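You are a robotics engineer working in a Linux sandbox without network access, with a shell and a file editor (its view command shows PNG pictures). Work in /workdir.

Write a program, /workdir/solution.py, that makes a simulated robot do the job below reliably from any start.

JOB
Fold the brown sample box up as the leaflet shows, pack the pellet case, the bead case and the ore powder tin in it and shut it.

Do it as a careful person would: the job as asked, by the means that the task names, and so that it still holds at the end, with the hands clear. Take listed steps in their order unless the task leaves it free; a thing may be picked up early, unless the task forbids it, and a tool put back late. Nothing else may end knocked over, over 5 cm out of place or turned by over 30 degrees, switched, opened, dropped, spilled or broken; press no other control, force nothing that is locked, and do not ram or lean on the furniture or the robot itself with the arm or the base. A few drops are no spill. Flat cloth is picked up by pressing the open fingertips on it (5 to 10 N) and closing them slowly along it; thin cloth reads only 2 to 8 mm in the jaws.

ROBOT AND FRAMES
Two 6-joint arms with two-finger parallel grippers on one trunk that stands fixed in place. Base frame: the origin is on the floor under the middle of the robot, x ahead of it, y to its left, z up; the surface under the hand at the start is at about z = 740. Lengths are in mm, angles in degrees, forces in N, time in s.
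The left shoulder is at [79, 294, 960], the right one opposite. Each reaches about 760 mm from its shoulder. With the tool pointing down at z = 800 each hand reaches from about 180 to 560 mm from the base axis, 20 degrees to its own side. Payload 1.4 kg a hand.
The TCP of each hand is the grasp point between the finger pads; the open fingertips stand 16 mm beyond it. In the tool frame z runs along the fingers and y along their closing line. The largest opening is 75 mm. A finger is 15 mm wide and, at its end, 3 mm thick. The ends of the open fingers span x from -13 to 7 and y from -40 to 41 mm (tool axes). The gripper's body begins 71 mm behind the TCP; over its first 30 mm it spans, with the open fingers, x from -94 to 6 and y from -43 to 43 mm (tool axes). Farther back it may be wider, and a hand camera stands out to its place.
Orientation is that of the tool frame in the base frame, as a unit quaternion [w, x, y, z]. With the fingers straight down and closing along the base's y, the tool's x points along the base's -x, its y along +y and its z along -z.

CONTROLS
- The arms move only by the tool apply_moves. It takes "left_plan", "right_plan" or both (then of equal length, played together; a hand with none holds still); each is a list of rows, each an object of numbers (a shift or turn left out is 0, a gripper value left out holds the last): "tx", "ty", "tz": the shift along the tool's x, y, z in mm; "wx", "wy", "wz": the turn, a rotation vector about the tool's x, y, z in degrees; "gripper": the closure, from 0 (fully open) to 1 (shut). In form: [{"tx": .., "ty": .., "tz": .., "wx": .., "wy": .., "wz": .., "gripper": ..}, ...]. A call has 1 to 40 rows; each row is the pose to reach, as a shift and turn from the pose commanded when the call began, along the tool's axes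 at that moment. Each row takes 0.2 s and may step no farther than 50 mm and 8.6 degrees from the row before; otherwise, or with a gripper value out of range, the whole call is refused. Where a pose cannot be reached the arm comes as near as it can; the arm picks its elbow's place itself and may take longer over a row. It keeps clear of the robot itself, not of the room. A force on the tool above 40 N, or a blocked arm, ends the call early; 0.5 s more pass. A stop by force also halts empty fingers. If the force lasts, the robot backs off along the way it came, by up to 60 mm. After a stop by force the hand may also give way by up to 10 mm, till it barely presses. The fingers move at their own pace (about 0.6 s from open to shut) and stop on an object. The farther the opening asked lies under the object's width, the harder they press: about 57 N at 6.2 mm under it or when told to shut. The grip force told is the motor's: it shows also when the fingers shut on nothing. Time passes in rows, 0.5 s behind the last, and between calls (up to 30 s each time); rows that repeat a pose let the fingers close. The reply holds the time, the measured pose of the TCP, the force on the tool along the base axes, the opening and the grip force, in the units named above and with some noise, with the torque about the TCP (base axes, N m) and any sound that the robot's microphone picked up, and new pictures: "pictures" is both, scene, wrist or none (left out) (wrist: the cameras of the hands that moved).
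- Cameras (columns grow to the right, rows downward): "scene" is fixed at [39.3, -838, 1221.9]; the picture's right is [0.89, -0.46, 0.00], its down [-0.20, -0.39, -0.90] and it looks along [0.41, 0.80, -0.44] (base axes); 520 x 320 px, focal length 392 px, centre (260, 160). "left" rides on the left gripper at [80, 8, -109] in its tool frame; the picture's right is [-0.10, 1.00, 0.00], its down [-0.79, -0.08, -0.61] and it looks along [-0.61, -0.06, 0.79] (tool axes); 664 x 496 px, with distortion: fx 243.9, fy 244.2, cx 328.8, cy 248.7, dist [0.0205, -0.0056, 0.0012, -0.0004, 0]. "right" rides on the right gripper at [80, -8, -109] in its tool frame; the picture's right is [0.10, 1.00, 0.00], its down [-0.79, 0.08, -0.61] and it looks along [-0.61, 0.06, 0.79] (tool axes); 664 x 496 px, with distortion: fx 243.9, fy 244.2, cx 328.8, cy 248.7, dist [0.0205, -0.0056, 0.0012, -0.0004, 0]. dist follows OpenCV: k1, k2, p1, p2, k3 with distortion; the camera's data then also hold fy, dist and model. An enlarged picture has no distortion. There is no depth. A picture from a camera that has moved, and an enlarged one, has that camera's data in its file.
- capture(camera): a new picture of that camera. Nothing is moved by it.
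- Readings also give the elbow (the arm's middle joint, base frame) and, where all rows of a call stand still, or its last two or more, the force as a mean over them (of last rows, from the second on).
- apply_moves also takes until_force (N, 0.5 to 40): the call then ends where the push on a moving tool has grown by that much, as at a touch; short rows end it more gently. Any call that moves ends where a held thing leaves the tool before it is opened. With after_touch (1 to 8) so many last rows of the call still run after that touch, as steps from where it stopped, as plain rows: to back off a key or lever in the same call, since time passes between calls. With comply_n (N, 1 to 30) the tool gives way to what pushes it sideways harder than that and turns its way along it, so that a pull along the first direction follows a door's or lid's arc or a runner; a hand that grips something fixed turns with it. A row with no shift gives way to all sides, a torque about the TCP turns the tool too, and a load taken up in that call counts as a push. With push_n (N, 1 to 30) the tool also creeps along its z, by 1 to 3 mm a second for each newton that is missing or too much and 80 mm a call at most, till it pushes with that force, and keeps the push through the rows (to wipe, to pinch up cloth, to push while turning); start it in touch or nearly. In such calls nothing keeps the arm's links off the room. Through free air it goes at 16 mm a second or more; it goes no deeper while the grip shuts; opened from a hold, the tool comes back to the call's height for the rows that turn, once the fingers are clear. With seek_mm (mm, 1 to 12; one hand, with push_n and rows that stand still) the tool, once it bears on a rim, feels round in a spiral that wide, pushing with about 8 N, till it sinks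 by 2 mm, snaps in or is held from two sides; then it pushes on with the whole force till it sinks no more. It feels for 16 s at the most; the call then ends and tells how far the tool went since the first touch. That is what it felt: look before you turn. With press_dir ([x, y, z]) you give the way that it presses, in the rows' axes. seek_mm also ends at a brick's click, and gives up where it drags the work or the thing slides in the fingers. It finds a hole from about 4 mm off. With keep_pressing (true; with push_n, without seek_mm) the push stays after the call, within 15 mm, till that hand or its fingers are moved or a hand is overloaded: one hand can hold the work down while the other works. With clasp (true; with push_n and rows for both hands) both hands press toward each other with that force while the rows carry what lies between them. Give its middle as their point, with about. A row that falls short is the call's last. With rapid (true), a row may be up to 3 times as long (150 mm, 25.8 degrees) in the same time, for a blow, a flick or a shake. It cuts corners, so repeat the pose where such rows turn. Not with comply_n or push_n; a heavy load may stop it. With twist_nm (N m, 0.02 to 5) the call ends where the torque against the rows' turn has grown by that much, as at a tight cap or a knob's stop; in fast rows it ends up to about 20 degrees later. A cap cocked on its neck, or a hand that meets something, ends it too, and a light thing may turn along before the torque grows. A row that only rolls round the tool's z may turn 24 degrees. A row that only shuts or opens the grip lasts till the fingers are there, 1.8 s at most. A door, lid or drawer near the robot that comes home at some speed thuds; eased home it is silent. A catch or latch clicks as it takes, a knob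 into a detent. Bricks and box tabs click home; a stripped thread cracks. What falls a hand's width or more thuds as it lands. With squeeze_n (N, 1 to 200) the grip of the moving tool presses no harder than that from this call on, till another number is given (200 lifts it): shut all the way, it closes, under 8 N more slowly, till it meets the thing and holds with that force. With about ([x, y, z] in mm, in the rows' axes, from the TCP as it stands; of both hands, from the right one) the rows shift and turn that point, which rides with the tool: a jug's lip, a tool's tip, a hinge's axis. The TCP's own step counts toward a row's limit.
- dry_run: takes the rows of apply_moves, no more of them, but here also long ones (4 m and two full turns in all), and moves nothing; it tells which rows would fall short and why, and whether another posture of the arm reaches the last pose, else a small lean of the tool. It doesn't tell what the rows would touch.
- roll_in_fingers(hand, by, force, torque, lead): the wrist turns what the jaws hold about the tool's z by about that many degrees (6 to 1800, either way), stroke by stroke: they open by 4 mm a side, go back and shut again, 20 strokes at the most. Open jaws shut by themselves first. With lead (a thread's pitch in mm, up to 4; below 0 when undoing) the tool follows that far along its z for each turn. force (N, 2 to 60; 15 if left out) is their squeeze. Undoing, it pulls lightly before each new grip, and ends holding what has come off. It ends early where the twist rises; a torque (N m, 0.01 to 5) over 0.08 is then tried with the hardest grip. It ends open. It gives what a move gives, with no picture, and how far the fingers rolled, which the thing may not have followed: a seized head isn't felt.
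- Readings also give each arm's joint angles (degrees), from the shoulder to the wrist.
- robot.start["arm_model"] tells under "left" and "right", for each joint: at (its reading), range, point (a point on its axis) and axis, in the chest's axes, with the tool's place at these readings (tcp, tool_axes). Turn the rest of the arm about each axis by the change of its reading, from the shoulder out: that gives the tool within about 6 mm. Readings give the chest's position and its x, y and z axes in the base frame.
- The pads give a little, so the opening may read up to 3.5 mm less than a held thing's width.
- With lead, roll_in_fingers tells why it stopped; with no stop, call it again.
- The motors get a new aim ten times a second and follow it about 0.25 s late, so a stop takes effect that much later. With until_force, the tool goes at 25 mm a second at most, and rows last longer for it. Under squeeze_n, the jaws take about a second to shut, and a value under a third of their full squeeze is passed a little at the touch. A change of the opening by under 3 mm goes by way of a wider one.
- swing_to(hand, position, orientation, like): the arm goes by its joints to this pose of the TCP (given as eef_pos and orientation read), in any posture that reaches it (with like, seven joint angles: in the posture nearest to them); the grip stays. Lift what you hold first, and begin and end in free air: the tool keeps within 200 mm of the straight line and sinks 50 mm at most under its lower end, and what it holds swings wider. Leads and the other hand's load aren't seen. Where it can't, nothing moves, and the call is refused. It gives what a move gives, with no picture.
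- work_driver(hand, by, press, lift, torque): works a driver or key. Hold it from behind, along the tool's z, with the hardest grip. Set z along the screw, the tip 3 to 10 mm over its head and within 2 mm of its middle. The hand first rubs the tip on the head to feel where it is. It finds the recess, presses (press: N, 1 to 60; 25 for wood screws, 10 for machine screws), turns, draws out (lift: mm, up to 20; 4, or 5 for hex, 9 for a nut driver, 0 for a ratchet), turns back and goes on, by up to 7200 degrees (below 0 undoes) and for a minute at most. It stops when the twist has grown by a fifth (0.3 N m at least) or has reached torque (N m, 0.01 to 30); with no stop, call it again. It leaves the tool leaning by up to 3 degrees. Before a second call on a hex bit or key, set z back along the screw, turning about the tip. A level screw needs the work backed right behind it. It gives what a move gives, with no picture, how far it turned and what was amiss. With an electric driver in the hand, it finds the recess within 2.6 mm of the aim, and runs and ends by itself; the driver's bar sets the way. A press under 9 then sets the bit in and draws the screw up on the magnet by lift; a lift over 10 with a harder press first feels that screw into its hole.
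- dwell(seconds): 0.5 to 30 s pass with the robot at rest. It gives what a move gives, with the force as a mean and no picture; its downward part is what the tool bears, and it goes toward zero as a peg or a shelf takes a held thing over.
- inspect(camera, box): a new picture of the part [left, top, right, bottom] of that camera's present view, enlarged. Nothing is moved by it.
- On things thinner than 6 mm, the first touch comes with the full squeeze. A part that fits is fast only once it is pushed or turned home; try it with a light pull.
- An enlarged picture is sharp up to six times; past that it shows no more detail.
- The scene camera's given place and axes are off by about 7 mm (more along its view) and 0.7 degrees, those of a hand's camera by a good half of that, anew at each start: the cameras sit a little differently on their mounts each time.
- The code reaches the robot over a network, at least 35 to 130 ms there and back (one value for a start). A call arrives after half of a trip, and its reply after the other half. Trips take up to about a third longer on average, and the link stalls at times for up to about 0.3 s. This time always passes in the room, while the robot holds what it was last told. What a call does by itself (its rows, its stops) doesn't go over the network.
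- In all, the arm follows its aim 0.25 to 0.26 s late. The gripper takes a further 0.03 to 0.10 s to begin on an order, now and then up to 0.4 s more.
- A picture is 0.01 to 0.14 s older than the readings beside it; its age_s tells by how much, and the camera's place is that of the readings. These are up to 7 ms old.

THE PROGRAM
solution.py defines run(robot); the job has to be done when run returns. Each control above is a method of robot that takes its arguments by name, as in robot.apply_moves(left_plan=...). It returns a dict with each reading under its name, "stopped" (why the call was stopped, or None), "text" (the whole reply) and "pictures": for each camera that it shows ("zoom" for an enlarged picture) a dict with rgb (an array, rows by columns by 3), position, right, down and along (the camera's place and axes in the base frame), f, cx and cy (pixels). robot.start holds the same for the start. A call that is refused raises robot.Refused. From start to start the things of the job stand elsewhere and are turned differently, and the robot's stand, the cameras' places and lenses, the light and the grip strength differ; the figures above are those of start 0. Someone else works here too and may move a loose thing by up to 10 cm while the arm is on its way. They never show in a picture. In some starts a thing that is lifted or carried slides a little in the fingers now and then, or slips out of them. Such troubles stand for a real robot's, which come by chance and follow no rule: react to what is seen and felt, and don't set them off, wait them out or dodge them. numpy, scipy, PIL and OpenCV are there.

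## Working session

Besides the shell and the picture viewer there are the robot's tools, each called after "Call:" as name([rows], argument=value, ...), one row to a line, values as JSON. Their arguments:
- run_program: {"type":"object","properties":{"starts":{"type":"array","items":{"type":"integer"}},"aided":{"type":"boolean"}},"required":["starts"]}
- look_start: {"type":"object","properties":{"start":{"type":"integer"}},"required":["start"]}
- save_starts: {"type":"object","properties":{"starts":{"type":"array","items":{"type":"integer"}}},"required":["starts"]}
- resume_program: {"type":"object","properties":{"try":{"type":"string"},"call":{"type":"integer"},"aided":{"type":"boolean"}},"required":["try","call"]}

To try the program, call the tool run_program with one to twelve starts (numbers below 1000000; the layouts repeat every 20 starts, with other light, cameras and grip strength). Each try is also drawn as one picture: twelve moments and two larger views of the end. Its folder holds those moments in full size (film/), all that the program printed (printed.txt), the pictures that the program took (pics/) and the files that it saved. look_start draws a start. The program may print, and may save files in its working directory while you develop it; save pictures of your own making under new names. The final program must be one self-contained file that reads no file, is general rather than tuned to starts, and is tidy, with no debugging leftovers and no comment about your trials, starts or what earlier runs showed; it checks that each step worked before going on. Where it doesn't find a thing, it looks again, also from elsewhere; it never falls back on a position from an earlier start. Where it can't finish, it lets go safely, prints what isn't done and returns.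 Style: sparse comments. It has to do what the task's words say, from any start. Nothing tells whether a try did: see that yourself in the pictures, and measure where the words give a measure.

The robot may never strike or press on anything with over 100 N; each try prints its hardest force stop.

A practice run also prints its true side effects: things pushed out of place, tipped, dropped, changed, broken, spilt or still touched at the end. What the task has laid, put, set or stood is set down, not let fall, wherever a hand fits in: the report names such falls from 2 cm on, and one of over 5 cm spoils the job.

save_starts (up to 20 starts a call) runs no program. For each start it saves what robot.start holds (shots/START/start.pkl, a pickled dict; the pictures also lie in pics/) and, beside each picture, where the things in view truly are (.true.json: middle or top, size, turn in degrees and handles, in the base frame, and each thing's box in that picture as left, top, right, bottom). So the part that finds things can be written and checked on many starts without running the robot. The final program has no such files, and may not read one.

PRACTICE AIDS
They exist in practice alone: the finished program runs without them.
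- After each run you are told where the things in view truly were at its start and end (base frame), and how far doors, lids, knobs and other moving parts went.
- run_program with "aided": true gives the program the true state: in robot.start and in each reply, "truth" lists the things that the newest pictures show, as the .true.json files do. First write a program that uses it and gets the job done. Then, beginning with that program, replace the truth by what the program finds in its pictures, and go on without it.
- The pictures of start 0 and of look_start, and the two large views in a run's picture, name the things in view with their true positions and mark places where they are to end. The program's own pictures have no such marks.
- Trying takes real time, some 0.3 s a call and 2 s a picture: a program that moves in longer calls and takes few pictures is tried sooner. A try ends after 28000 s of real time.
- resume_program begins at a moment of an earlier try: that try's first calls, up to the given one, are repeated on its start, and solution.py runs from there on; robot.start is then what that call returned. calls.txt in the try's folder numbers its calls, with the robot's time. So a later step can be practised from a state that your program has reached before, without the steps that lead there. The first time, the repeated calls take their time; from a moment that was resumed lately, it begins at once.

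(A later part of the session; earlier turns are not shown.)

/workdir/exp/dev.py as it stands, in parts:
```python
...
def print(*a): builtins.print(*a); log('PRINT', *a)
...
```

```bash
cd /workdir && awk '/^== fold_front #209/,/^== fold_front #292/' runs/078_start77/all.txt | cut -c1-210; echo ======;  awk '/^== fold_front #202/,0' runs/078_start63/all.txt | cut -c1-210 | head -40; grep -E "^2(1[5-9]|2[0-4]) " runs/078_start63/joints.txt
```

```text
== fold_front #209 t381 10:11:03 
#210 t383 rise:955 l [ 47.3 108.1  86.8] e [ 0.6 -0.3 -3.2] r0 F [-0.  1.  3.] w 0.0 g 44 ft [ 0. -0. -2.]
#211 t387 travel:1019 l [ -8.6  60.3 149.5] e [ 1.4  0.3 -0.5] r0 F [-0.  0.  1.] w 0.0 g 44 ft [-2.  3. -0.]
#213 t388 fold_front:1358 l [ 363.4 -135.6   -0.3] e [14.4 -2.6 -0.3]  s0.98 d1.2 FS=74(74) NFE=74(58)
#214 t390 hold_side:1221 r [ 96.7 -27.6  73.9] e [-2.   2.4 -1.1] r0 F [ 0. -1.  2.] w 52.0 g 0 ft [ 4.  0. -0.]
#215 t391 hold_side:1222 r [ 99.4 -28.1  24.4] e [0.7 1.9 0.4] r0 F [ 0.  0. -1.] w 52.0 g 0 ft [-0.  0.  1.]
#216 t392 hold_side:1223 r [ 84.8 -29.1  23. ] e [-2.2  0.9 -1. ] r1 F [ 0. -0. -0.] w 2.0 g 58 ft [ 4. -0.  1.]
#217 t394 hold_side:1225 r [ 83.8 -30.4  21. ] e [-3.2 -0.4 -3. ] r0 F [ -0.  -0. -11.] w 2.0 g 58 ft [ 1. -0. 10.]
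#219 t395 fold_front:1363 l [ 362.  -135.5   -0.4] e [15.  -2.5 -0.4]  s0.98 d1.2 NFE=74(58)
#220 t399 raise_front:1279 l [ 11.  210.4  85.5] e [-1.  -1.2 -2.2] r1 F [-0.  2.  3.] w 50.4 g 0 ft [ 2. -1. -1.]
#221 t400 raise_front:1280 l [ 10.7 211.3  29.6] e [-1.3 -0.3 -1.1] r1 F [0. 0. 1.] w 50.4 g 0 ft [-0.  1.  2.]
#221 t400 raise_front:1280 r [ 88.1 -30.9  50.8] e [-0.4 -1.  -3.2] r0 F [-0. -0.  1.] w 2.0 g 58 ft [-0. -0. -2.]
#222 t402 raise_front:1281 l [ 10.2 166.8  30.8] e [-1.8  0.2  0.1] r1 F [ 0. -1. -2.] w 50.4 g 0 ft [-1.  2.  1.]
#222 t402 raise_front:1281 r [ 87.8 -30.2  72.9] e [-0.7 -0.3 -3.1] r0 F [-0. -1.  2.] w 2.0 g 58 ft [-1. -0. -2.]
#223 t403 raise_front:1282 l [  9.1 158.1  49.7] e [-2.9  0.5 -1. ] r0 F [ 0. -1.  0.] w 50.4 g 1 ft [-2.  2. -1.]
#223 t403 raise_front:1282 r [ 88.1 -30.2  48.3] e [-0.4 -0.3 -0.7] r0 F [-0.  0. -0.] w 2.0 g 58 ft [ 1. -1.  3.]
#224 t405 raise_front:1284 r [ 82.9 -31.3  21.5] e [-3.2 -1.3 -2.8] r1 F [  0.   0. -13.] w 2.0 g 58 ft [ 2.  0. 11.]
#225 t408 raise_front:1288 l [  6.5 164.1  53.7] e [ -5.5   7.9 -10.9] r2 F [ 0. -2.  2.] w 2.0 g 58 ft [-0.  3.  0.]
#226 t410 raise_front:1290 l [ 6.6 94.8 96.5] e [-5.4  5.8  1.8] r1 F [ 1. -2.  1.] w 2.0 g 58 ft [-3.  6.  2.]
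#227 t413 raise_front:1291 l [11.  41.1 75.6] e [-1.   3.7  5.3] r0 F [ 1. -2. -5.] w 30.4 g 1 ft [-4.  7.  5.]
#228 t415 raise_front:1292 l [  9.8 131.4  79.2] e [-2.2 -1.2  0.2] r0 F [-0.  1.  3.] w 30.4 g 0 ft [ 2. -2. -1.]
#229 t416 rise:955 l [ 10.6 132.  115.5] e [-1.4 -0.5  0.5] r1 F [-1.  2.  5.] w 30.4 g 0 ft [-1. -1. -1.]
#230 t420 fold_front:1366 r [82.4  6.1 22. ] e [-3.4 -3.5 -2.3] r1 F [  0.   1. -14.] w 2.0 g 58 ft [ 2. -3. 12.]
#231 t423 fold_front:1368 l [ -9.4  61.1 150.5] e [0.6 1.1 0.5] r0 F [-0.  0.  1.] w 0.0 g 41 ft [-2.  2. -1.]
#233 t424 fold_front:1369 l [359.9 -99.3  -0.4] e [13.9 -2.3 -0.4]  s0.98 d1.2 front=47(45) top=19(21) FFE=78(86)
#234 t429 roll_over:1315 l [-77.3 171.9 115.8] e [-0.1 -0.5  0.8] r0 F [-1.  1.  2.] w 73.6 g 0 ft [ 1. -2. -0.]
#235 t433 roll_over:1316 l [-78.2  52.2  58.2] e [-2.4  7.6 -3.6] r1 F [-1. -2. -2.] w 73.6 g 0 ft [-1.  7.  2.]
#236 t438 roll_over:1318 l [-37.4  82.9  26.7] e [-9.4  9.3  0.6] r4 F [ 1.  3. -5.] w 38.4 g 1 ft [-4.  1.  4.]
   #237 send:333 >> stopped in row 5 (left hand): the held thing left the tool; the commanded pose is now the measured one []
#238 t442 press_tabs:1340 l [-35.4  75.3   8.2] e [-14.2  -4.6 -10.9] r2 F [ 0.  0. -1.] w 31.2 g 21 ft [0. 0. 2.]
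#239 t444 press_tabs:1341 l [-35.7  78.9   8.6] e [-16.3  -2.3  -7.5] r2 F [ 2.  1. -2.] w 14.8 g 44 ft [-4.  3.  3.]
#240 t446 press_tabs:1342 l [-36.3  78.8   6.9] e [-16.8  -2.4  -9.2] r3 F [  2.   1. -13.] w 16.8 g 8 ft [-1. -1. 14.]
#241 t449 press_tabs:1343 l [-26.2  86.6   9.1] e [-6.7  5.4 -6.9] r6 F [ 1. -0.  1.] w 30.4 g 0 ft [-1.  0. -0.]
#242 t450 press_tabs:1340 l [-31.5  87.6   4.9] e [-10.4   7.7 -14.2] r7 F [-0. -0. -2.] w 30.0 g 0 ft [0. 0. 4.]
#243 t453 press_tabs:1341 l [-34.1  80.4   6. ] e [-14.6  -0.8 -10.1] r3 F [2. 1. 3.] w 16.8 g 58 ft [-3.  4.  3.]
#244 t455 press_tabs:1342 l [-34.6  81.2   5. ] e [-15.2   0.  -11.1] r4 F [  2.   1. -12.] w 17.6 g 10 ft [-1.  3. 14.]
#245 t457 press_tabs:1343 l [-26.1  87.3   7.8] e [-6.7  6.1 -8.3] r6 F [ 1. -0.  1.] w 29.6 g 0 ft [-0.  0. -1.]
#246 t458 press_tabs:1340 l [-32.4  87.9   4. ] e [-11.3   8.  -15.1] r7 F [-1. -0. -4.] w 29.6 g 0 ft [0. 1. 5.]
#247 t461 press_tabs:1341 l [-36.3  74.5   6.1] e [-16.8  -6.7 -10. ] r3 F [3. 2. 2.] w 10.4 g 58 ft [-4.  5.  2.]
#248 t463 press_tabs:1342 l [-36.2  76.6   4.6] e [-16.7  -4.6 -11.4] r3 F [  2.   2. -12.] w 14.4 g 12 ft [-1.  1. 12.]
#249 t465 press_tabs:1343 l [-25.3  86.4   8.1] e [-5.8  5.2 -8. ] r6 F [ 1. -0.  0.] w 29.6 g 0 ft [-1.  1. -1.]
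#250 t466 press_tabs:1347 l [-23.4  84.3  10. ] e [-3.9  3.1 -6.1] r7 F [ 1. -0. -1.] w 43.6 g 0 ft [-1.  1. -0.]
#251 t468 rise:955 l [-20.6  82.   99. ] e [-1.1  0.8 -1. ] r7 F [-0. -0.  2.] w 43.6 g 0 ft [ 0.  0. -2.]
#252 t470 release_side:1236 r [100.3 -28.1  27.5] e [-1.9 -1.6 -1.8] r2 F [ 0. -0.  3.] w 51.6 g 0 ft [-3. -1.  0.]
#253 t471 rise:955 r [102.9 -27.9  75.8] e [ 0.7 -1.4 -4.2] r2 F [ 0. -1.  3.] w 51.6 g 0 ft [ 3.  0. -2.]
#254 t479 fold_front:1375 l [-10.3  61.7 149.3] e [-0.3  1.7 -0.7] r2 F [-0. -0.  1.] w 0.0 g 42 ft [ 0. -0. -0.]
#256 t480 fold_front:1377 l [ 367.3 -100.7   -0.7] e [15.3 -3.7 -0.7]  s0.87 d1.2 front=84(90) top=42(77) inner=25(102) FS=91(90) FFE=78(90) NS=87(89) NFE=74(90)
PRINT While locking the front wall: the inner wall has not locked over the ears.
#257 t482 loosen:1086 l [-18.3  63.1 149.1] e [-0.5 -0.1 -0.2] r0 F [-0.  0. -1.] w 24.8 g 0 ft [ 0. -2.  2.]
#257 t482 loosen:1086 r [ 94.9 -28.4  74.9] e [-1.7 -1.7 -1.3] r1 F [ 0.  0. -0.] w 74.8 g 0 ft [-3. -0.  1.]
#258 t483 rise:955 r [ 96.9 -27.8 127.1] e [ 0.4 -1.  -2.9] r1 F [ 0. -0.  1.] w 74.8 g 0 ft [ 0. -0. -1.]
== fold_front #258 t483 10:14:26 
#259 t485 travel:1019 l [-12.   57.5 149.5] e [-2.  -2.5 -0.5] r0 F [-0.  0.  1.] w 0.0 g 11 ft [-4.  4. -0.]
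#261 t486 fold_front:1358 l [ 366.7 -100.8   -0.6] e [14.7 -3.8 -0.6]  s0.87 d1.2 top=42(77) inner=25(102) FS=91(90) FFE=79(90) NFE=74(90)
#262 t488 hold_side:1221 r [ 80.5 -30.5  71. ] e [-3.6 -0.5 -4. ] r2 F [ 0. -0.  2.] w 51.6 g 0 ft [ 1. -1.  1.]
#263 t490 hold_side:1222 r [ 83.5 -30.1  23.3] e [-0.6 -0.1 -0.7] r1 F [0. 0. 0.] w 51.6 g 0 ft [0. 0. 1.]
#264 t491 hold_side:1223 r [ 84.3 -30.6  22.8] e [-0.2 -0.6 -1.2] r1 F [-0.  0.  1.] w 2.0 g 58 ft [-2.  1.  1.]
#265 t492 hold_side:1225 r [ 84.1 -31.7  22.9] e [-0.4 -1.7 -1.1] r1 F [ -0.   0. -11.] w 2.0 g 58 ft [-1.  0. 14.]
#266 t493 fold_front:1368 l [-10.4  58.5 150.2] e [-0.4 -1.5  0.2] r0 F [-0.  0.  0.] w 0.0 g 10 ft [ 1. -1.  1.]
#268 t494 fold_front:1369 l [ 367.8 -100.2   -0.7] e [14.8 -3.2 -0.7]  s0.92 d1.2 front=85(90) top=42(77) inner=52(102) FFE=79(90) NFE=75(90)
#269 t498 roll_curled:1331 l [-73.7  96.6 107.9] e [1.9 1.9 0.9] r1 F [-0. -0. -0.] w 74.4 g 0 ft [ 2. -2. -1.]
   #271 send:333 >>  ['heard: click, click']
#271 t510 roll_curled:1333 l [-30.9  96.7  11. ] e [ -6.4  23.5 -15.2] r5 F [1. 0. 2.] w 36.0 g 0 ft [ 1. -2. -1.]
#272 t512 press_tabs:1340 l [-20.2  82.9   9.7] e [ 1.   3.  -9.4] r1 F [0. 0. 0.] w 30.0 g 0 ft [ 1. -0.  1.]
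#273 t514 press_tabs:1341 l [-26.7  82.8  10.4] e [-7.3  1.6 -5.7] r6 F [ 0. -0.  4.] w 8.8 g 58 ft [-3.  1. -0.]
#274 t516 press_tabs:1342 l [-25.3  83.    7.8] e [-5.9  1.8 -8.3] r4 F [  0.  -0. -10.] w 10.8 g 10 ft [-2.  0. 12.]
#275 t518 press_tabs:1343 l [-23.3  84.2   7.6] e [-3.9  3.  -8.4] r1 F [0. 0. 2.] w 29.6 g 0 ft [ 0. -0.  0.]
#276 t520 press_tabs:1340 l [-19.3  88.1   4.3] e [  1.9   8.2 -14.8] r2 F [-0. -0. -3.] w 29.6 g 0 ft [-0.  1. -0.]
#277 t523 press_tabs:1341 l [-23.5  84.5   4.3] e [ -4.1   3.3 -11.7] r5 F [-0. -0.  5.] w 8.8 g 58 ft [-2.  0. -2.]
#278 t524 press_tabs:1342 l [-20.5  85.4   3.6] e [ -1.    4.2 -12.5] r3 F [-0.  0. -9.] w 10.4 g 9 ft [-2. -1. 11.]
#279 t527 press_tabs:1343 l [-22.   85.1   6.7] e [-2.5  3.9 -9.3] r1 F [-0. -0.  3.] w 29.6 g 0 ft [ 0. -0. -1.]
#280 t529 press_tabs:1340 l [-18.1  86.7   3.2] e [  3.    6.8 -15.9] r2 F [-1.  0. -4.] w 29.6 g 0 ft [2. 1. 4.]
#281 t531 press_tabs:1341 l [-22.2  84.3   3.8] e [ -2.8   3.1 -12.3] r5 F [-0. -0.  6.] w 8.8 g 58 ft [-1.  1. -3.]
#282 t533 press_tabs:1342 l [-19.3  85.1   3.5] e [  0.2   3.9 -12.6] r3 F [-0. -0. -9.] w 10.4 g 8 ft [-3.  3. 11.]
#283 t536 press_tabs:1343 l [-24.8  85.9   4.4] e [ -5.3   4.7 -11.6] r2 F [ 0. -0.  4.] w 29.6 g 0 ft [ 0.  0. -1.]
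#284 t537 press_tabs:1347 l [-23.2  84.8   7.7] e [-3.8  3.6 -8.4] r1 F [ 0. -0.  2.] w 43.6 g 0 ft [-1. -0. -1.]
#285 t539 rise:955 l [-22.1  83.4  97.9] e [-2.7  2.2 -2.1] r1 F [ 1. -0.  5.] w 43.6 g 0 ft [-0.  0. -1.]
#286 t541 release_side:1236 r [ 97.6 -27.2  29.9] e [0.1 3.4 0.9] r1 F [-0. -1.  1.] w 52.0 g 0 ft [-2.  0.  2.]
#287 t542 rise:955 r [ 98.4 -28.7  80. ] e [ 0.9  1.8 -0. ] r1 F [-0. -1.  1.] w 52.0 g 0 ft [ 0.  0. -1.]
#288 t546 fold_front:1375 l [ -9.   61.7 149.3] e [ 1.   1.7 -0.7] r0 F [0. 0. 4.] w 0.0 g 44 ft [-2.  3. -2.]
#290 t546 fold_front:1377 l [370.  -96.8   1.1] e [15.  -2.8  0.1]  s0.87 d1.1 front=83(90) top=42(81) inner=25(98) FS=92(91) FFE=79(90) NS=88(89) NFE=75(90)
PRINT While locking the front wall: the inner wall has not locked over the ears.
#291 t548 loosen:1086 l [ -9.3  58.9 148.9] e [ 0.1  0.4 -0.4] r0 F [ 0. -0.  1.] w 24.8 g 0 ft [ 2. -2. -0.]
#291 t548 loosen:1086 r [ 95.5 -34.8  79.6] e [-0.3  0.2 -0.8] r0 F [-0. -0.  1.] w 75.2 g 0 ft [-2.  0.  0.]
#292 t550 rise:955 r [ 97.3 -34.3 130.2] e [1.5 0.7 0.2] r0 F [-0. -1.  2.] w 75.2 g 0 ft [ 0. -1. -1.]
== fold_front #292 t550 10:16:33 
======
== fold_front #202 t380 10:11:23 
#203 t381 rise:955 l [ 48.6 110.   86.6] e [-0.3  1.5 -3.4] r1 F [0. 0. 1.] w 0.0 g 45 ft [ 3. -1. -2.]
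#204 t386 travel:1019 l [ -8.3  59.4 145.6] e [ 1.7 -0.6 -4.4] r0 F [ 1. -0. -7.] w 0.0 g 44 ft [ 4. -4.  1.]
#206 t387 fold_front:1358 l [ 401.3 -147.7   -0.3] e [ 19.3 -25.7  -2.3]  s0.98 d1.1 FS=71(74) NFE=74(59)
#207 t389 hold_side:1221 r [100.2 -27.8  76.2] e [-1.   2.2  1.2] r1 F [ 0. -0.  0.] w 51.5 g 0 ft [-5.  0. -0.]
#208 t390 hold_side:1222 r [ 99.9 -28.5  24.3] e [-1.3  1.5  0.3] r1 F [ 0.  0. -1.] w 51.5 g 0 ft [1. 1. 0.]
#209 t392 hold_side:1223 r [ 82.5 -28.8  21.7] e [-4.5  1.2 -2.3] r1 F [ 0. -0. -0.] w 2.1 g 59 ft [ 4. -1. -0.]
#210 t394 hold_side:1225 r [ 82.8 -29.4  20.6] e [-4.2  0.6 -3.4] r1 F [  0.  -0. -12.] w 2.1 g 59 ft [ 2. -0. 10.]
#212 t395 fold_front:1363 l [ 406.  -147.5   -0.5] e [ 20.  -26.5  -2.5]  s0.98 d1.1 FBE=89(82) NFE=74(59)
#213 t399 raise_front:1279 l [  2.3 212.9  84.2] e [-9.7  1.2 -3.4] r1 F [-0.  2.  3.] w 49.7 g 0 ft [-1. -0. -2.]
#214 t401 raise_front:1280 l [ 19.8 209.6  37. ] e [ 7.8 -2.1  6.4] r1 F [ 1. -1. -1.] w 49.7 g 0 ft [0. 1. 1.]
#214 t401 raise_front:1280 r [ 81.1 -29.2  51.9] e [-1.4  0.7 -2.1] r0 F [-0. -1.  2.] w 2.1 g 59 ft [ 0.  0. -2.]
#215 t402 raise_front:1281 l [ 21.7 172.   32.7] e [9.7 5.4 2. ] r1 F [ 1. -5. -4.] w 49.7 g 1 ft [-3.  2.  1.]
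#215 t402 raise_front:1281 r [ 80.5 -34.2  70.7] e [-2.  -4.4 -5.3] r1 F [-0. -0.  2.] w 2.1 g 59 ft [ 1. -1. -2.]
#216 t403 raise_front:1282 l [ 20.1 159.   54.2] e [8.1 1.4 3.6] r1 F [ 1. -4. -2.] w 49.7 g 1 ft [ 1.  2. -4.]
#216 t403 raise_front:1282 r [ 83.5 -34.9  49.5] e [ 1.  -5.   0.5] r1 F [-0.  2. -1.] w 2.1 g 59 ft [-1. -2.  1.]
#217 t405 raise_front:1284 r [ 77.5 -32.8  20.9] e [-2.7 -2.9 -2.8] r1 F [  0.   1. -14.] w 2.1 g 59 ft [ 6. -1. 10.]
#218 t407 raise_front:1288 l [ 18.  163.4  59.6] e [ 6.   7.2 -5. ] r2 F [ 1. -4. -0.] w 2.1 g 59 ft [ 1.  2. -4.]
#219 t410 raise_front:1290 l [ 10.9 102.   81.9] e [ -1.1  13.1 -12.8] r3 F [ 1. -3. -1.] w 2.1 g 59 ft [-4.  5. -4.]
#220 t413 raise_front:1291 l [23.6 23.3 76.9] e [ 11.6 -14.1   6.6] r7 F [  1.  -1. -10.] w 30.4 g 0 ft [ 1. -0.  1.]
   #221 send:333 >> stopped in row 11 (left hand): the arm was blocked; the commanded pose is now the measured one []
#221 t416 raise_front:1292 l [ 17.  130.7  80.9] e [0. 0. 0.] r0 F [0. 0. 0.] w 30.4 g 0 ft [-4.  1. -1.]
PRINT While locking the front wall: an arm was held up.
#222 t418 loosen:1086 l [ 17.1 130.6  80.8] e [ 0.2 -0.2 -0.1] r0 F [-0.  0.  1.] w 55.4 g 0 ft [-1.  1. -2.]
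#222 t418 loosen:1086 r [ 74.8 -32.8  21.4] e [-0.3 -1.6 -1.7] r1 F [-0. -0.  1.] w 27.0 g 0 ft [ 2. -1. -1.]
#223 t420 rise:955 l [ 21.4 127.7 133.8] e [ 4.5 -3.   3.8] r1 F [-0.  0.  0.] w 55.4 g 0 ft [-0.  0. -1.]
#223 t420 rise:955 r [ 74.9 -31.7 124.3] e [-0.2 -0.5 -5.7] r1 F [-1. -2.  4.] w 27.0 g 0 ft [-0. -0. -2.]
== fold_front #223 t420 10:12:41 
PRINT While locking the front wall: the left hand cannot reach [397. -87. 890.].
#224 t421 loosen:1086 l [ 23.9 126.1 136.3] e [ 2.5 -1.7  2.6] r1 F [-0. -0. -0.] w 74.9 g 0 ft [-3.  2.  0.]
#224 t421 loosen:1086 r [ 75.1 -33.2 122. ] e [ 0.2 -1.5 -2.3] r1 F [-0.  0.  1.] w 52.0 g 0 ft [ 2. -1.  0.]
#225 t422 rise:955 r [ 72.5 -32.5 123.3] e [-2.4 -0.8 -6.7] r1 F [-0. -1.  4.] w 52.0 g 0 ft [-1. -1. -2.]
== fold_front #225 t422 10:12:44 
PRINT While locking the front wall: the left hand cannot reach [397. -87. 890.].
#226 t423 loosen:1086 l [ 28.3 123.4 141.7] e [ 4.4 -2.7  5.3] r1 F [-0. -1. -2.] w 74.9 g 0 ft [-2.  1. -0.]
#226 t423 loosen:1086 r [ 74.2 -33.8 121.1] e [ 1.7 -1.3 -2.2] r1 F [-0.  0.  0.] w 74.9 g 0 ft [-0. -1.  1.]
#227 t424 rise:955 r [ 69.1 -33.3 121.8] e [-3.4 -0.9 -8.2] r1 F [-0. -2.  4.] w 74.9 g 0 ft [ 1. -1. -3.]
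== fold_front #227 t424 10:12:46 
PRINT While locking the front wall: the left hand cannot reach [397. -87. 890.].
#228 t426 loosen:1086 l [ 32.6 120.3 146.3] e [ 4.2 -3.   4.6] r1 F [ 0. -1. -2.] w 74.9 g 0 ft [-2.  2. -0.]
215 raise_front:1281 left 20.0 41.1 114.7 -5.0 59.4 35.5 20.95 41.82 115.57 -6.67 58.95 36.62 20.71 41.1 116.02 -6.3 58.64 36.27 1.0 1.0 -1.0 -1.0 1.0 1.0 0.0 0.0 0.0
215 raise_front:1281 right 5.7 46.7 79.3 57.5 46.0 -83.9 5.87 45.76 78.44 57.89 44.76 -83.75 5.9 46.48 78.89 57.52 44.98 -83.82 -0.16 -1.0 -1.0 1.0 -0.71 0.2 0.0 0.0 0.0
216 raise_front:1282 left 21.5 38.3 113.5 -2.0 59.3 36.5 22.4 37.05 114.26 -3.37 58.41 38.1 21.91 38.11 115.0 -2.87 59.37 37.39 1.0 -1.0 -1.0 1.0 1.0 1.0 -0.01 -1.0 1.0
216 raise_front:1282 right 5.5 48.8 80.9 53.0 45.8 -83.9 5.85 49.76 81.34 52.58 44.76 -83.78 5.9 49.04 80.89 52.95 44.98 -83.83 -0.19 1.0 1.0 -1.0 -0.71 0.15 0.0 0.0 0.0
217 raise_front:1284 right 5.8 46.9 92.4 38.1 45.4 -83.1 6.31 49.37 94.51 38.27 52.64 -83.31 6.07 46.56 92.09 38.01 45.41 -83.6 0.98 -1.0 1.0 -1.0 1.0 1.0 0.0 0.0 -12.0
218 raise_front:1288 left 21.5 36.6 113.2 1.6 60.6 36.2 22.53 34.85 113.85 -0.77 58.48 38.19 22.09 35.91 114.52 -0.26 59.48 37.56 0.78 -1.0 -0.85 1.0 0.87 0.8 -0.01 -1.0 1.0
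219 raise_front:1290 left 42.6 59.4 47.5 72.8 101.7 39.0 43.91 57.83 48.34 69.0 100.27 40.7 43.24 57.16 48.99 70.35 101.33 39.92 1.0 1.0 -1.0 1.0 1.0 1.0 -0.02 -1.69 -0.18
220 raise_front:1291 left 47.1 69.5 30.0 70.7 101.4 43.4 47.67 69.45 34.6 69.55 101.04 44.34 47.12 67.68 34.5 71.48 102.0 43.57 1.0 1.0 -0.7 -1.0 1.0 1.0 -0.01 -1.2 -3.29
221 raise_front:1292 left 32.0 36.6 95.1 28.5 81.2 35.4 32.0 36.6 95.1 28.5 81.2 35.4 32.0 36.6 95.1 28.5 81.2 35.4 -1.0 -1.0 1.0 -1.0 -1.0 -1.0 0.0 0.0 0.0
222 loosen:1086 left 32.1 36.5 95.4 28.0 81.1 35.1 32.11 35.89 95.43 28.11 81.11 35.18 32.14 36.6 95.07 28.48 81.27 35.44 -0.1 -0.99 0.8 -1.0 -0.51 -0.74 0.0 0.0 0.0
222 loosen:1086 right 5.6 46.6 92.6 38.6 45.3 -83.2 5.5 46.03 92.94 38.63 44.79 -83.16 5.59 46.63 92.5 38.71 44.49 -83.29 -0.4 -0.83 0.98 -0.24 0.97 0.37 0.0 0.0 0.0
223 rise:955 left 32.0 32.6 88.7 38.0 81.1 35.1 31.98 31.59 89.35 38.42 81.04 35.04 32.08 32.31 89.8 38.05 81.25 35.39 -0.45 -1.0 -1.0 1.0 -0.67 -1.0 0.0 0.0 0.0
223 rise:955 right 5.8 36.4 84.4 56.9 45.3 -83.0 5.55 35.57 83.2 58.28 44.8 -83.06 5.62 36.29 83.65 57.91 44.5 -83.26 -0.25 -1.0 -1.0 1.0 0.97 0.59 0.0 0.0 0.0
224 loosen:1086 left 32.0 32.7 88.1 38.0 81.1 34.9 31.92 33.28 88.28 38.3 80.84 34.79 32.06 32.61 88.73 38.02 81.15 35.14 -0.59 0.94 -1.0 0.77 -1.0 -1.0 0.0 0.0 0.0
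224 loosen:1086 right 6.2 36.4 84.7 56.2 46.2 -82.7 6.09 36.4 84.89 56.38 45.61 -82.71 5.85 36.43 84.44 56.75 45.3 -83.06 1.0 -0.04 1.0 -1.0 1.0 1.0 0.0 0.0 0.0
```

```bash
cd /workdir && cat src/e_job.py src/a_geom.py | sed -n 1,310p
```

```text
def aim(yaw=0.0, lean=0.0, toward=None):
    """Fingers down with the hand's body toward yaw, then leaning so that they point toward that or another heading."""
    heading = about(Z, yaw if toward is None else toward) @ X
    return about(np.cross(-Z, heading), lean) @ about(Z, yaw) @ np.diag([-1.0, 1.0, -1.0])


def over_table(x, y, height, yaw=0.0, lean=0.0, width=OPEN):
    return Way(pose(aim(yaw, lean), (x, y, TABLE + height)), width)


PARKED = {"left": over_table(340, 190, 170, -30), "right": over_table(350, -420, 225)}
# Where the hands go for a first look round: x, y, height, yaw and lean, left and right.
LOOKOUTS = [((340, 70, 200, -15, 0), (330, -220, 200, 10, 0)), ((390, 80, 140, -80, 12), (380, -330, 150, 80, 0)),
            ((425, 140, 180, -25, 18), (370, -200, 130, -60, 0)), ((330, 30, 100, -45, 10), (390, -290, 180, 0, 20))]


class Bench:
    """What the robot knows of the table and the things on it."""

    def __init__(self, robot):
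        self.body = Body(robot)
        self.arms = self.body.arms
        self.calibration = Calibration(self.arms)
        self.angles = dict.fromkeys(HINGES, 0.0)
        self.box = self.table = self.leaflet = None
        self.cases = {}
        self.locked = self.carrying = False
        self.attempt = 0

    @property
    def detour(self):
        """A shift of the lookouts, so that each attempt at a step sees things from elsewhere."""
        return vec(0, 18 * sin(120 * self.attempt), 6 * self.attempt)

    def at(self, point, R, width=None, force=(0, 0, 0)):
        """A waypoint given in the box frame."""
        return Way(self.box @ pose(R, point), width, self.box[:3, :3] @ force)

    def go(self, hand, ways, **options):
        self.body.move(**{hand: ways}, **options)

    def rise(self, *hands, height=80):
        ways = {hand: self.arms[hand].way for hand in hands}
        paths = {hand: [way.moved(), way.moved((TABLE + height - way.T[2, 3]) * Z)]
                 for hand, way in ways.items() if way.T[2, 3] < TABLE + height - 3}
        if paths:
            self.body.move(speed=110, **paths)

    def tour(self, stations, shift=(0, 0, 0)):
        views = []
        for left, right in stations:
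            self.body.swing(left=left.moved(shift), right=right.moved(shift))
            views += [self.body.look(hand) for hand in HANDS]
        return views

    def calibrate(self, views):
        """Calibrates the arms on the flat blank, and finds it."""
        blank = self.calibration.take(views)
        if blank is None:
            raise Trouble("the pictures do not agree on where the blank lies")
        self.box = blank

    def look_round(self):
        first, *others = [[over_table(*lookout) for lookout in pair] for pair in LOOKOUTS]
        views = self.tour([first], self.detour)
        toward_blank = np.clip(search_blank(views)[:3, 3] - (400, -110, 0), (0, -90, 0), (70, 0, 0))
        views += self.tour(others, self.detour + toward_blank)
        self.calibrate(views)
        bare, flat = table_cells(views, self.box)
        self.leaflet = find_leaflet(views, flat)
        if self.leaflet is None:
            raise Trouble("the leaflet was not found")
        self.table = hull(bare)
        for name in CASES:
            self.locate(name, views)

    def look_closely(self):
        at = self.at
        self.rise(*HANDS)
        self.calibrate(self.tour([(at((-20, 130, 80), aim(-110), OPEN), at((0, -220, 90), aim(85), OPEN)),
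                                  (at((10, 150, 90), aim(10, 15)), at((-20, -230, 70), aim(-10))),
                                  (at((0, 190, 70), aim(0, 35, -70)), at((50, -90, 80), aim(90, 15, 20))),
                                  (at((-10, 160, 100), aim(-50)), at((-60, -90, 80), aim(90, 15, 160))),
                                  (at((20, 60, 70), aim(-85, 35)), at((0, -130, 80), aim(80, 35)))], self.detour))

    def locate(self, name, views):
        """Finds a case in these pictures, or else in new ones from other places."""
        def sighted(view):
            score, place = find_case(name, view)
            expected = score > 0 and name in self.cases and np.linalg.norm((place - self.cases[name])[:2]) < 15
            return score + 0.25 * expected, place
        score, place = max(map(sighted, views), key=lambda result: result[0])
        for lookout in ((380, 120, 170, -10), (440, 170, 190, -90), (450, 190, 170, 0, 15), (330, -20, 170, -50), (400, 90, 190, 50)):
            if score > 0.62:
                break
            self.travel(over_table(*lookout, width=0))
            score, place = sighted(self.body.look("left"))
        if score <= 0.62:
            raise Trouble(f"the {name} was not found")
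        self.cases[name] = place

    def short_of_leaflet(self, way):
        return way.moved(min(0, self.leaflet[0] - 110 + (way.T[2, 3] - TABLE) / 3 - way.T[0, 3]) * X)

    def travel(self, way):
        """Takes the left hand to a waypoint above the things, keeping in front of the leaflet on the way."""
        self.rise("left", height=90)
        now = self.arms["left"].way
        if apart(now.T, self.short_of_leaflet(now).T)[0] > 5:
            self.go("left", self.short_of_leaflet(now), speed=120)
        self.body.swing(left=self.short_of_leaflet(way))
        if apart(way.T, self.short_of_leaflet(way).T)[0] > 5:
            self.go("left", way, speed=120)

    def vantage(self, hand, other=False):
        if hand == "left":
            return self.at((-10, 80, 150), aim(-75, 12), 0) if other else self.at((-10, 60, 150), aim(-30, 12), 0)
        return self.at((10, -200, 200), aim(10), 0) if other else self.at((-10, -160, 180), aim(85), 0)

    def observe(self, hand, *hinges):
        """Measures the box's place and those hinges; if that fails, all that may have moved, and from elsewhere."""
        loose = [name for name in (borne_by("back") if self.locked else HINGES) if self.angles[name] or name in hinges]
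        for attempt in range(4):
            if attempt:
                self.rise(hand, height=110)
                self.body.swing(**{hand: self.short_of_leaflet(self.vantage(hand, attempt == 3).moved(self.detour))})
            sighting = Sighting(self.body.look(hand))
            for unknown in (hinges, loose):
                box, angles, share, doubt = sighting.measure(self.box, self.angles, unknown)
                if share > 0.78 and doubt < 4:
                    self.box, self.angles = box, angles
                    return
            if attempt:
                self.box = sighting.search(self.box, self.angles)
        raise Trouble("the box does not look as it should")

    def slide(self, goal):
        """Drags the box to the goal with the fingertips of both hands pressed on it."""
        spots = {"left": (25 if self.angles["front"] > 5 else 150, aim(-60, 20)), "right": (-215, aim(80))}
        hover, paths, ends = {}, {}, {}
        for hand, (v, R) in spots.items():
            u = np.clip(300 - apply(self.box, v * Y)[0], -10, 60)  # clear of the robot's platform
            first, ends[hand] = (Way(pose(R, apply(T, (u, v, CARD))), force=-8 * Z) for T in (self.box, goal))
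            drag = 3.4 * unit(ends[hand].T[:3, 3] - first.T[:3, 3]) - 8 * Z
            hover[hand] = first.moved(85 * Z, 0)
            paths[hand] = [first.moved(), first, first.moved(force=drag), ends[hand].moved(force=drag)]
        self.rise(*HANDS)
        self.body.swing(**hover)
        for _ in range(3):
            self.body.move(**paths)
            short = {hand: (end.T - self.arms[hand].tip())[:3, 3] * (1, 1, 0) for hand, end in ends.items()}
            paths = {hand: arm.way.moved(np.clip(short[hand], -15, 15), force=arm.way.force) for hand, arm in self.arms.items()}
            if max(map(np.linalg.norm, short.values())) < 3:
                break
        self.body.move(**ends)
        self.rise(*HANDS)
        self.box = goal
        self.body.swing(left=PARKED["left"], right=self.vantage("right"))
        self.observe("right")

    def settle(self, nearest, farthest, y, slack=0):
        """Brings the box square to the robot, with its middle at y and within that range of x; tells if it was moved."""
        nearest = min(nearest, farthest - 14)
        goal = vec((nearest + farthest) / 2, y, 0)
        for slides in range(5):
            if (np.abs(table_place(self.box) - goal) < vec(goal[0] - nearest, 14, 4) + (slack + 2 * slides) * vec(1, 1, 0.2)).all():
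                return slides > 0
            self.slide(on_table(goal))
        raise Trouble("the box does not slide into place")

    def let_go(self):
        """Sets down what is carried, takes the force off, opens the fingers a little and raises the hands."""
        def set_down():
            way = self.arms["left"].way
            self.go("left", way.moved((TABLE + 5 - way.T[2, 3]) * Z), speed=40)

        def loosen():
            self.body.move(hold=3, **{hand: Way(arm.tip(), min(OPEN, arm.width + 25)) for hand, arm in self.arms.items()})
        for action in [set_down] * self.carrying + [loosen, lambda: self.rise(*HANDS, height=130)]:
            for _ in range(3):
                with suppress(Trouble):
                    action()
                    break
        self.carrying = False
import re
from contextlib import suppress
from functools import cached_property
from types import SimpleNamespace

import numpy as np
import cv2
from scipy.spatial.transform import Rotation
from scipy.optimize import least_squares
from scipy import ndimage

HANDS = ("left", "right")
X, Y, Z = np.eye(3)


def vec(*values):
    return np.array(values, float)


def unit(v):
    v = np.asarray(v, float)
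    return v / np.linalg.norm(v)


def turn(vector):
    return cv2.Rodrigues(np.asarray(vector, float))[0]


def about(axis, degrees):
    return turn(unit(axis) * np.radians(degrees))


def turn_of(R):
    return Rotation.from_matrix(R).as_rotvec()


def pose(R=np.eye(3), p=(0, 0, 0)):
    T = np.eye(4)
    T[:3, :3], T[:3, 3] = R, p
    return T


def inverse(T):
    return pose(T[:3, :3].T, -T[:3, :3].T @ T[:3, 3])


def apply(T, points):
    return np.asarray(points, float) @ T[:3, :3].T + T[:3, 3]


def hinge(point, axis, degrees):
    R = about(axis, degrees)
    return pose(R, np.asarray(point, float) - R @ point)


def blend(A, B, s):
    R = A[:3, :3] @ turn(s * turn_of(A[:3, :3].T @ B[:3, :3]))
    return pose(R, A[:3, 3] + s * (B[:3, 3] - A[:3, 3]))


def apart(A, B):
    return np.linalg.norm(A[:3, 3] - B[:3, 3]), np.degrees(np.linalg.norm(turn_of(A[:3, :3].T @ B[:3, :3])))


def read_pose(reply, hand):
    w, x, y, z = reply[hand + "_orientation"]
    return pose(Rotation.from_quat([x, y, z, w]).as_matrix(), reply[hand + "_eef_pos"])


def read_joints(reply, hand):
    return np.delete(np.array(reply[hand + "_joint angles"], float), 2)


class Chain:
    """Kinematics of one arm; joint angles in degrees."""

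    def __init__(self, start, hand):
        model = start["arm_model"][hand]
        chest = np.array(start["chest position"], float)
        self.at, self.limits, self.points, self.axes = (
            np.delete(np.array(model[key], float), 2, axis=0) for key in ("at", "range", "point", "axis"))
        self.points += chest
        self.axes /= np.linalg.norm(self.axes, axis=1)[:, None]
        self.tool = pose(Rotation.from_matrix(np.array(model["tool_axes"]).T).as_matrix(), model["tcp"] + chest)

    def forward(self, q):
        R, p = np.eye(3), np.zeros(3)
        points, axes = np.empty((6, 3)), np.empty((6, 3))
        for i, angle in enumerate(np.radians(q - self.at)):
            points[i], axes[i] = R @ self.points[i] + p, R @ self.axes[i]
            R = R @ turn(self.axes[i] * angle)
            p = points[i] - R @ self.points[i]
        return pose(R, p) @ self.tool, points, axes

    def jacobian(self, q):
        T, points, axes = self.forward(q)
        return T, np.vstack([np.cross(axes, T[:3, 3] - points).T, axes.T])

    def solve(self, goal, q, offset=0.0):
        """Joint angles for the goal, and the miss; at a joint's limit, the position counts more than the posture."""
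        low, high = self.limits[:, 0] + np.maximum(offset, -1) + 1.5, self.limits[:, 1] + np.minimum(offset, 1) - 1.5
        low[2] += 31  # with a straighter elbow, friction reads as a large force
        q, weight = np.clip(q, low, high), vec(1, 1, 1, 60, 60, 60)
        for _ in range(40):
            T, J = self.jacobian(q)
            miss = weight * np.r_[goal[:3, 3] - T[:3, 3], turn_of(goal[:3, :3] @ T[:3, :3].T)]
            J = J * weight[:, None]
            for _ in range(2):
                step = np.degrees(np.linalg.solve(J.T @ J + 25 * np.eye(6), J.T @ miss))
                J[:, ((q <= low) & (step < 0)) | ((q >= high) & (step > 0))] = 0
            if np.abs(step).max() < 0.003:
                break
            q = np.clip(q + step * min(1, 25 / np.abs(step).max()), low, high)
        return q, np.linalg.norm(miss)
```

```bash
cd /workdir && grep -E "^(19[4-9]|20[0-9]|21[0-4]) .* left " runs/078_start63/joints.txt | awk '{printf "%s %s q:",$1,$2; for(i=4;i<10;i++) printf " %s",$i; printf " | sent-q:"; for(i=4;i<10;i++) printf " %.1f",$(i+6)-$i; printf " | head:"; for(i=22;i<28;i++) printf " %s",$i; print ""}'; echo; for d in runs/078_*; do echo -n "$d: "; grep -E " travel.* left " $d/joints.txt | awk '{if($6<45) printf "%s(J3=%s) ",$1,$6}'; echo; done; grep -n "204\b" runs/078_start63/calls.txt | head -3 | cut -c1-400
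```

```text
194 fold_ear:1249 q: 24.6 57.3 71.3 37.4 53.9 -59.5 | sent-q: -0.3 0.7 0.7 -0.8 -0.8 -0.2 | head: -0.7 1.0 1.0 -1.0 -0.89 -0.65
195 fold_ear:1250 q: 35.0 55.8 73.5 29.2 57.9 -47.9 | sent-q: 0.2 0.5 -0.1 -1.5 0.6 0.1 | head: 1.0 1.0 -1.0 1.0 1.0 1.0
196 fold_ear:1251 q: 29.9 42.9 85.3 34.4 55.7 -53.2 | sent-q: -0.0 -1.3 0.2 -0.2 -0.3 -0.3 | head: -1.0 -1.0 -1.0 1.0 -1.0 -1.0
203 rise:955 q: 29.9 42.3 84.7 35.9 55.7 -53.3 | sent-q: -0.0 -1.3 0.2 -0.4 -0.3 -0.2 | head: -1.0 -1.0 -1.0 1.0 -1.0 -1.0
204 travel:1019 q: 47.0 61.4 29.0 86.4 93.9 14.5 | sent-q: 0.2 -2.3 4.4 -2.3 0.3 0.6 | head: 1.0 1.0 -1.0 1.0 1.0 1.0
213 raise_front:1279 q: 14.3 28.7 119.8 6.6 55.0 30.6 | sent-q: -0.3 0.1 -1.8 0.4 -0.4 -0.3 | head: -1.0 -1.0 1.0 -1.0 -1.0 1.0
214 raise_front:1280 q: 14.1 39.0 117.8 -3.2 54.8 30.2 | sent-q: 0.0 0.9 1.9 -1.2 -0.1 0.1 | head: -0.69 1.0 1.0 -1.0 -0.83 1.0

runs/078_start60: 167(J3=38.5) 337(J3=31.8) 
runs/078_start62: 189(J3=35.2) 353(J3=32.7) 
runs/078_start63: 204(J3=29.0) 
runs/078_start65: 203(J3=35.6) 398(J3=35.8) 
runs/078_start68: 187(J3=35.0) 339(J3=43.4) 343(J3=42.2) 353(J3=44.9) 367(J3=44.0) 
runs/078_start69: 204(J3=34.7) 
runs/078_start71: 33(J3=43.5) 64(J3=33.7) 238(J3=36.8) 396(J3=44.2) 409(J3=37.5) 410(J3=33.7) 
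runs/078_start72: 31(J3=35.3) 36(J3=35.3) 204(J3=37.0) 349(J3=34.3) 
runs/078_start73: 
runs/078_start75: 187(J3=42.7) 
runs/078_start77: 
runs/078_start78: 174(J3=43.8) 355(J3=31.5) 
204:204 386.1 s apply_moves
```

```bash
cd /workdir && cat > tools/j3.py <<'E'
import glob, sys, collections, numpy as np
F=np.array([0.24,0.72,0.45,0.37,0.31,0.35])
low=collections.defaultdict(list); jumps=[]
for d in sorted(sum((glob.glob(f'runs/{r}_*') for r in sys.argv[1:]),[])):
    rows=[l.split() for l in open(d+'/joints.txt')]
    for i,r in enumerate(rows):
        v=np.array(r[3:],float); q,s,w,h=v[:6],v[6:12],v[12:18],v[18:24]
        if q[2]<38: low[(r[1].split(':')[0],r[2])].append(round(q[2]))
for k,v in low.items(): print(k,sorted(v))
E
python3 tools/j3.py 066 067 078; for d in runs/06[67]_* runs/078_*; do grep -A1 -B1 "^== fold_front" $d/out.txt | head -3 | grep -o "e \[[^]]*\]" | tr '\n' ' '; echo $d; done
```

```text
('travel', 'left') [15, 16, 17, 17, 17, 17, 23, 24, 26, 28, 28, 28, 28, 29, 32, 32, 32, 32, 32, 32, 33, 33, 33, 34, 34, 34, 34, 34, 34, 34, 34, 34, 34, 34, 35, 35, 35, 35, 35, 35, 35, 35, 35, 35, 35, 36, 36, 36, 36, 36, 36, 37, 37, 38]
('carry', 'left') [18, 18, 18, 19, 20, 23, 24, 24, 26, 27, 27, 29, 30, 30, 30, 31, 31, 31, 31, 32, 32, 32, 32, 32, 32, 33, 33, 33, 33, 33, 33, 33, 33, 33, 33, 33, 34, 34, 34, 34, 34, 34, 34, 34, 34, 34, 34, 34, 34, 34, 34, 34, 34, 34, 34, 35, 35, 35, 35, 35, 35, 35, 35, 35, 35, 35, 35, 35, 35, 35, 35, 35, 36, 36, 36, 36, 36, 36, 36, 36, 36, 36, 37, 37, 37, 37, 37, 37, 38]
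('prise', 'right') [35, 36, 36, 38, 38]
('loosen', 'left') [28, 29, 31, 34, 34, 35, 36]
('rise', 'left') [26, 26, 26, 27, 27, 28, 28, 30, 30, 33, 33, 35, 35, 38]
('raise_front', 'left') [30, 30, 34, 35, 35, 35, 36, 36]
('check_grip', 'left') [33]
('slide', 'left') [37]
e [-1.   2.6  1. ] e [-0.3  4.   1.2] runs/066_start21
e [-5.3 -1.9 -0.4] e [-4.5 -1.  -0.5] runs/066_start22
e [-0.3 -3.4  0.6] e [ 0.7 -2.8  0.6] runs/066_start24
e [-23.8  -4.7   0. ] e [-22.6  -3.3   0.2] runs/066_start27
e [-9.1  2.   0.4] e [-7.   3.1  0.3] runs/066_start28
e [9.6 9.6 2.6] e [ 8.8 11.   2.6] runs/066_start29
e [-15.1  -7.7  -1.6] e [-13.6  -6.5  -1.5] runs/066_start31
e [-4.3 -5.4 -0.8] e [-4.1 -4.3 -0.9] runs/066_start32
e [-5.9 -2.6 -0.2] e [-6.1 -1.7 -0.2] runs/066_start33
e [14.2 -3.7 -0.9] e [15.5 -2.6 -0.9] runs/066_start37
e [ 3.5 -1.  -0.3] e [ 2.9  0.6 -0.4] runs/066_start38
e [ 2.8 -3.8 -0.1] e [ 4.9 -1.7 -0.1] runs/066_start40
e [-0.5  3.6  1.2] e [-0.4  4.   1.2] runs/067_start41
e [ 11.6 -16.3  -1.8] e [ 17.6 -20.6  -2.2] runs/067_start43
e [-0.  -2.2  0. ] e [ 0.9 -1.7 -0.2] runs/067_start44
e [9.1 6.6 1.6] e [9.5 7.8 1.5] runs/067_start45
e [-10.6  -0.1   0.4] e [-9.3  1.2  0.5] runs/067_start46
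e [-22.9  -1.9  -0.1] e [-22.7  -1.1  -0. ] runs/067_start47
e [-7.4 -2.5 -0.4] e [-7.7 -0.7 -0.5] runs/067_start50
e [-10.   -2.8  -0.2] e [-9.4 -1.1 -0.2] runs/067_start54
e [-19.3  -6.6  -0.2] e [-19.4  -5.9  -0.2] runs/067_start55
e [0.1 0.6 0.1] e [0.9 2.9 0.1] runs/067_start56
e [13.9 -3.7 -0.1] e [14.6 -2.7 -0.1] runs/067_start57
e [10.1 -0.2  1. ] e [10.5  0.9  1.2] runs/067_start59
e [ 4.7 -3.1 -0.1] e [ 5.6 -1.8 -0.1] runs/078_start60
e [-5.4 -4.5 -0.1] e [-3.8 -2.   0.1] runs/078_start62
e [ 10.7 -17.8  -2.1] e [ 19.3 -25.7  -2.3] runs/078_start63
e [7.9 7.  1.6] e [9.2 8.7 1.8] runs/078_start65
e [-9.2  1.6 -0.6] e [-8.7  3.2 -0.5] runs/078_start68
e [10.3 10.9  2.2] e [11.5 13.4  2.2] runs/078_start69
e [-12.8  -7.3  -0.4] e [-13.4  -6.3  -0.7] runs/078_start71
e [-6.2 -6.4 -1.1] e [-5.1 -4.1 -1.2] runs/078_start72
e [-4.6 -5.  -0.2] e [-3.8 -2.9 -0.1] runs/078_start73
e [-18.6  -5.7  -0.2] e [-18.3  -3.6  -0.5] runs/078_start75
e [14.  -3.9 -0.3] e [14.4 -2.6 -0.3] runs/078_start77
e [ 2.9 -2.1 -0.1] e [ 2.2 -0.7 -0.2] runs/078_start78
```

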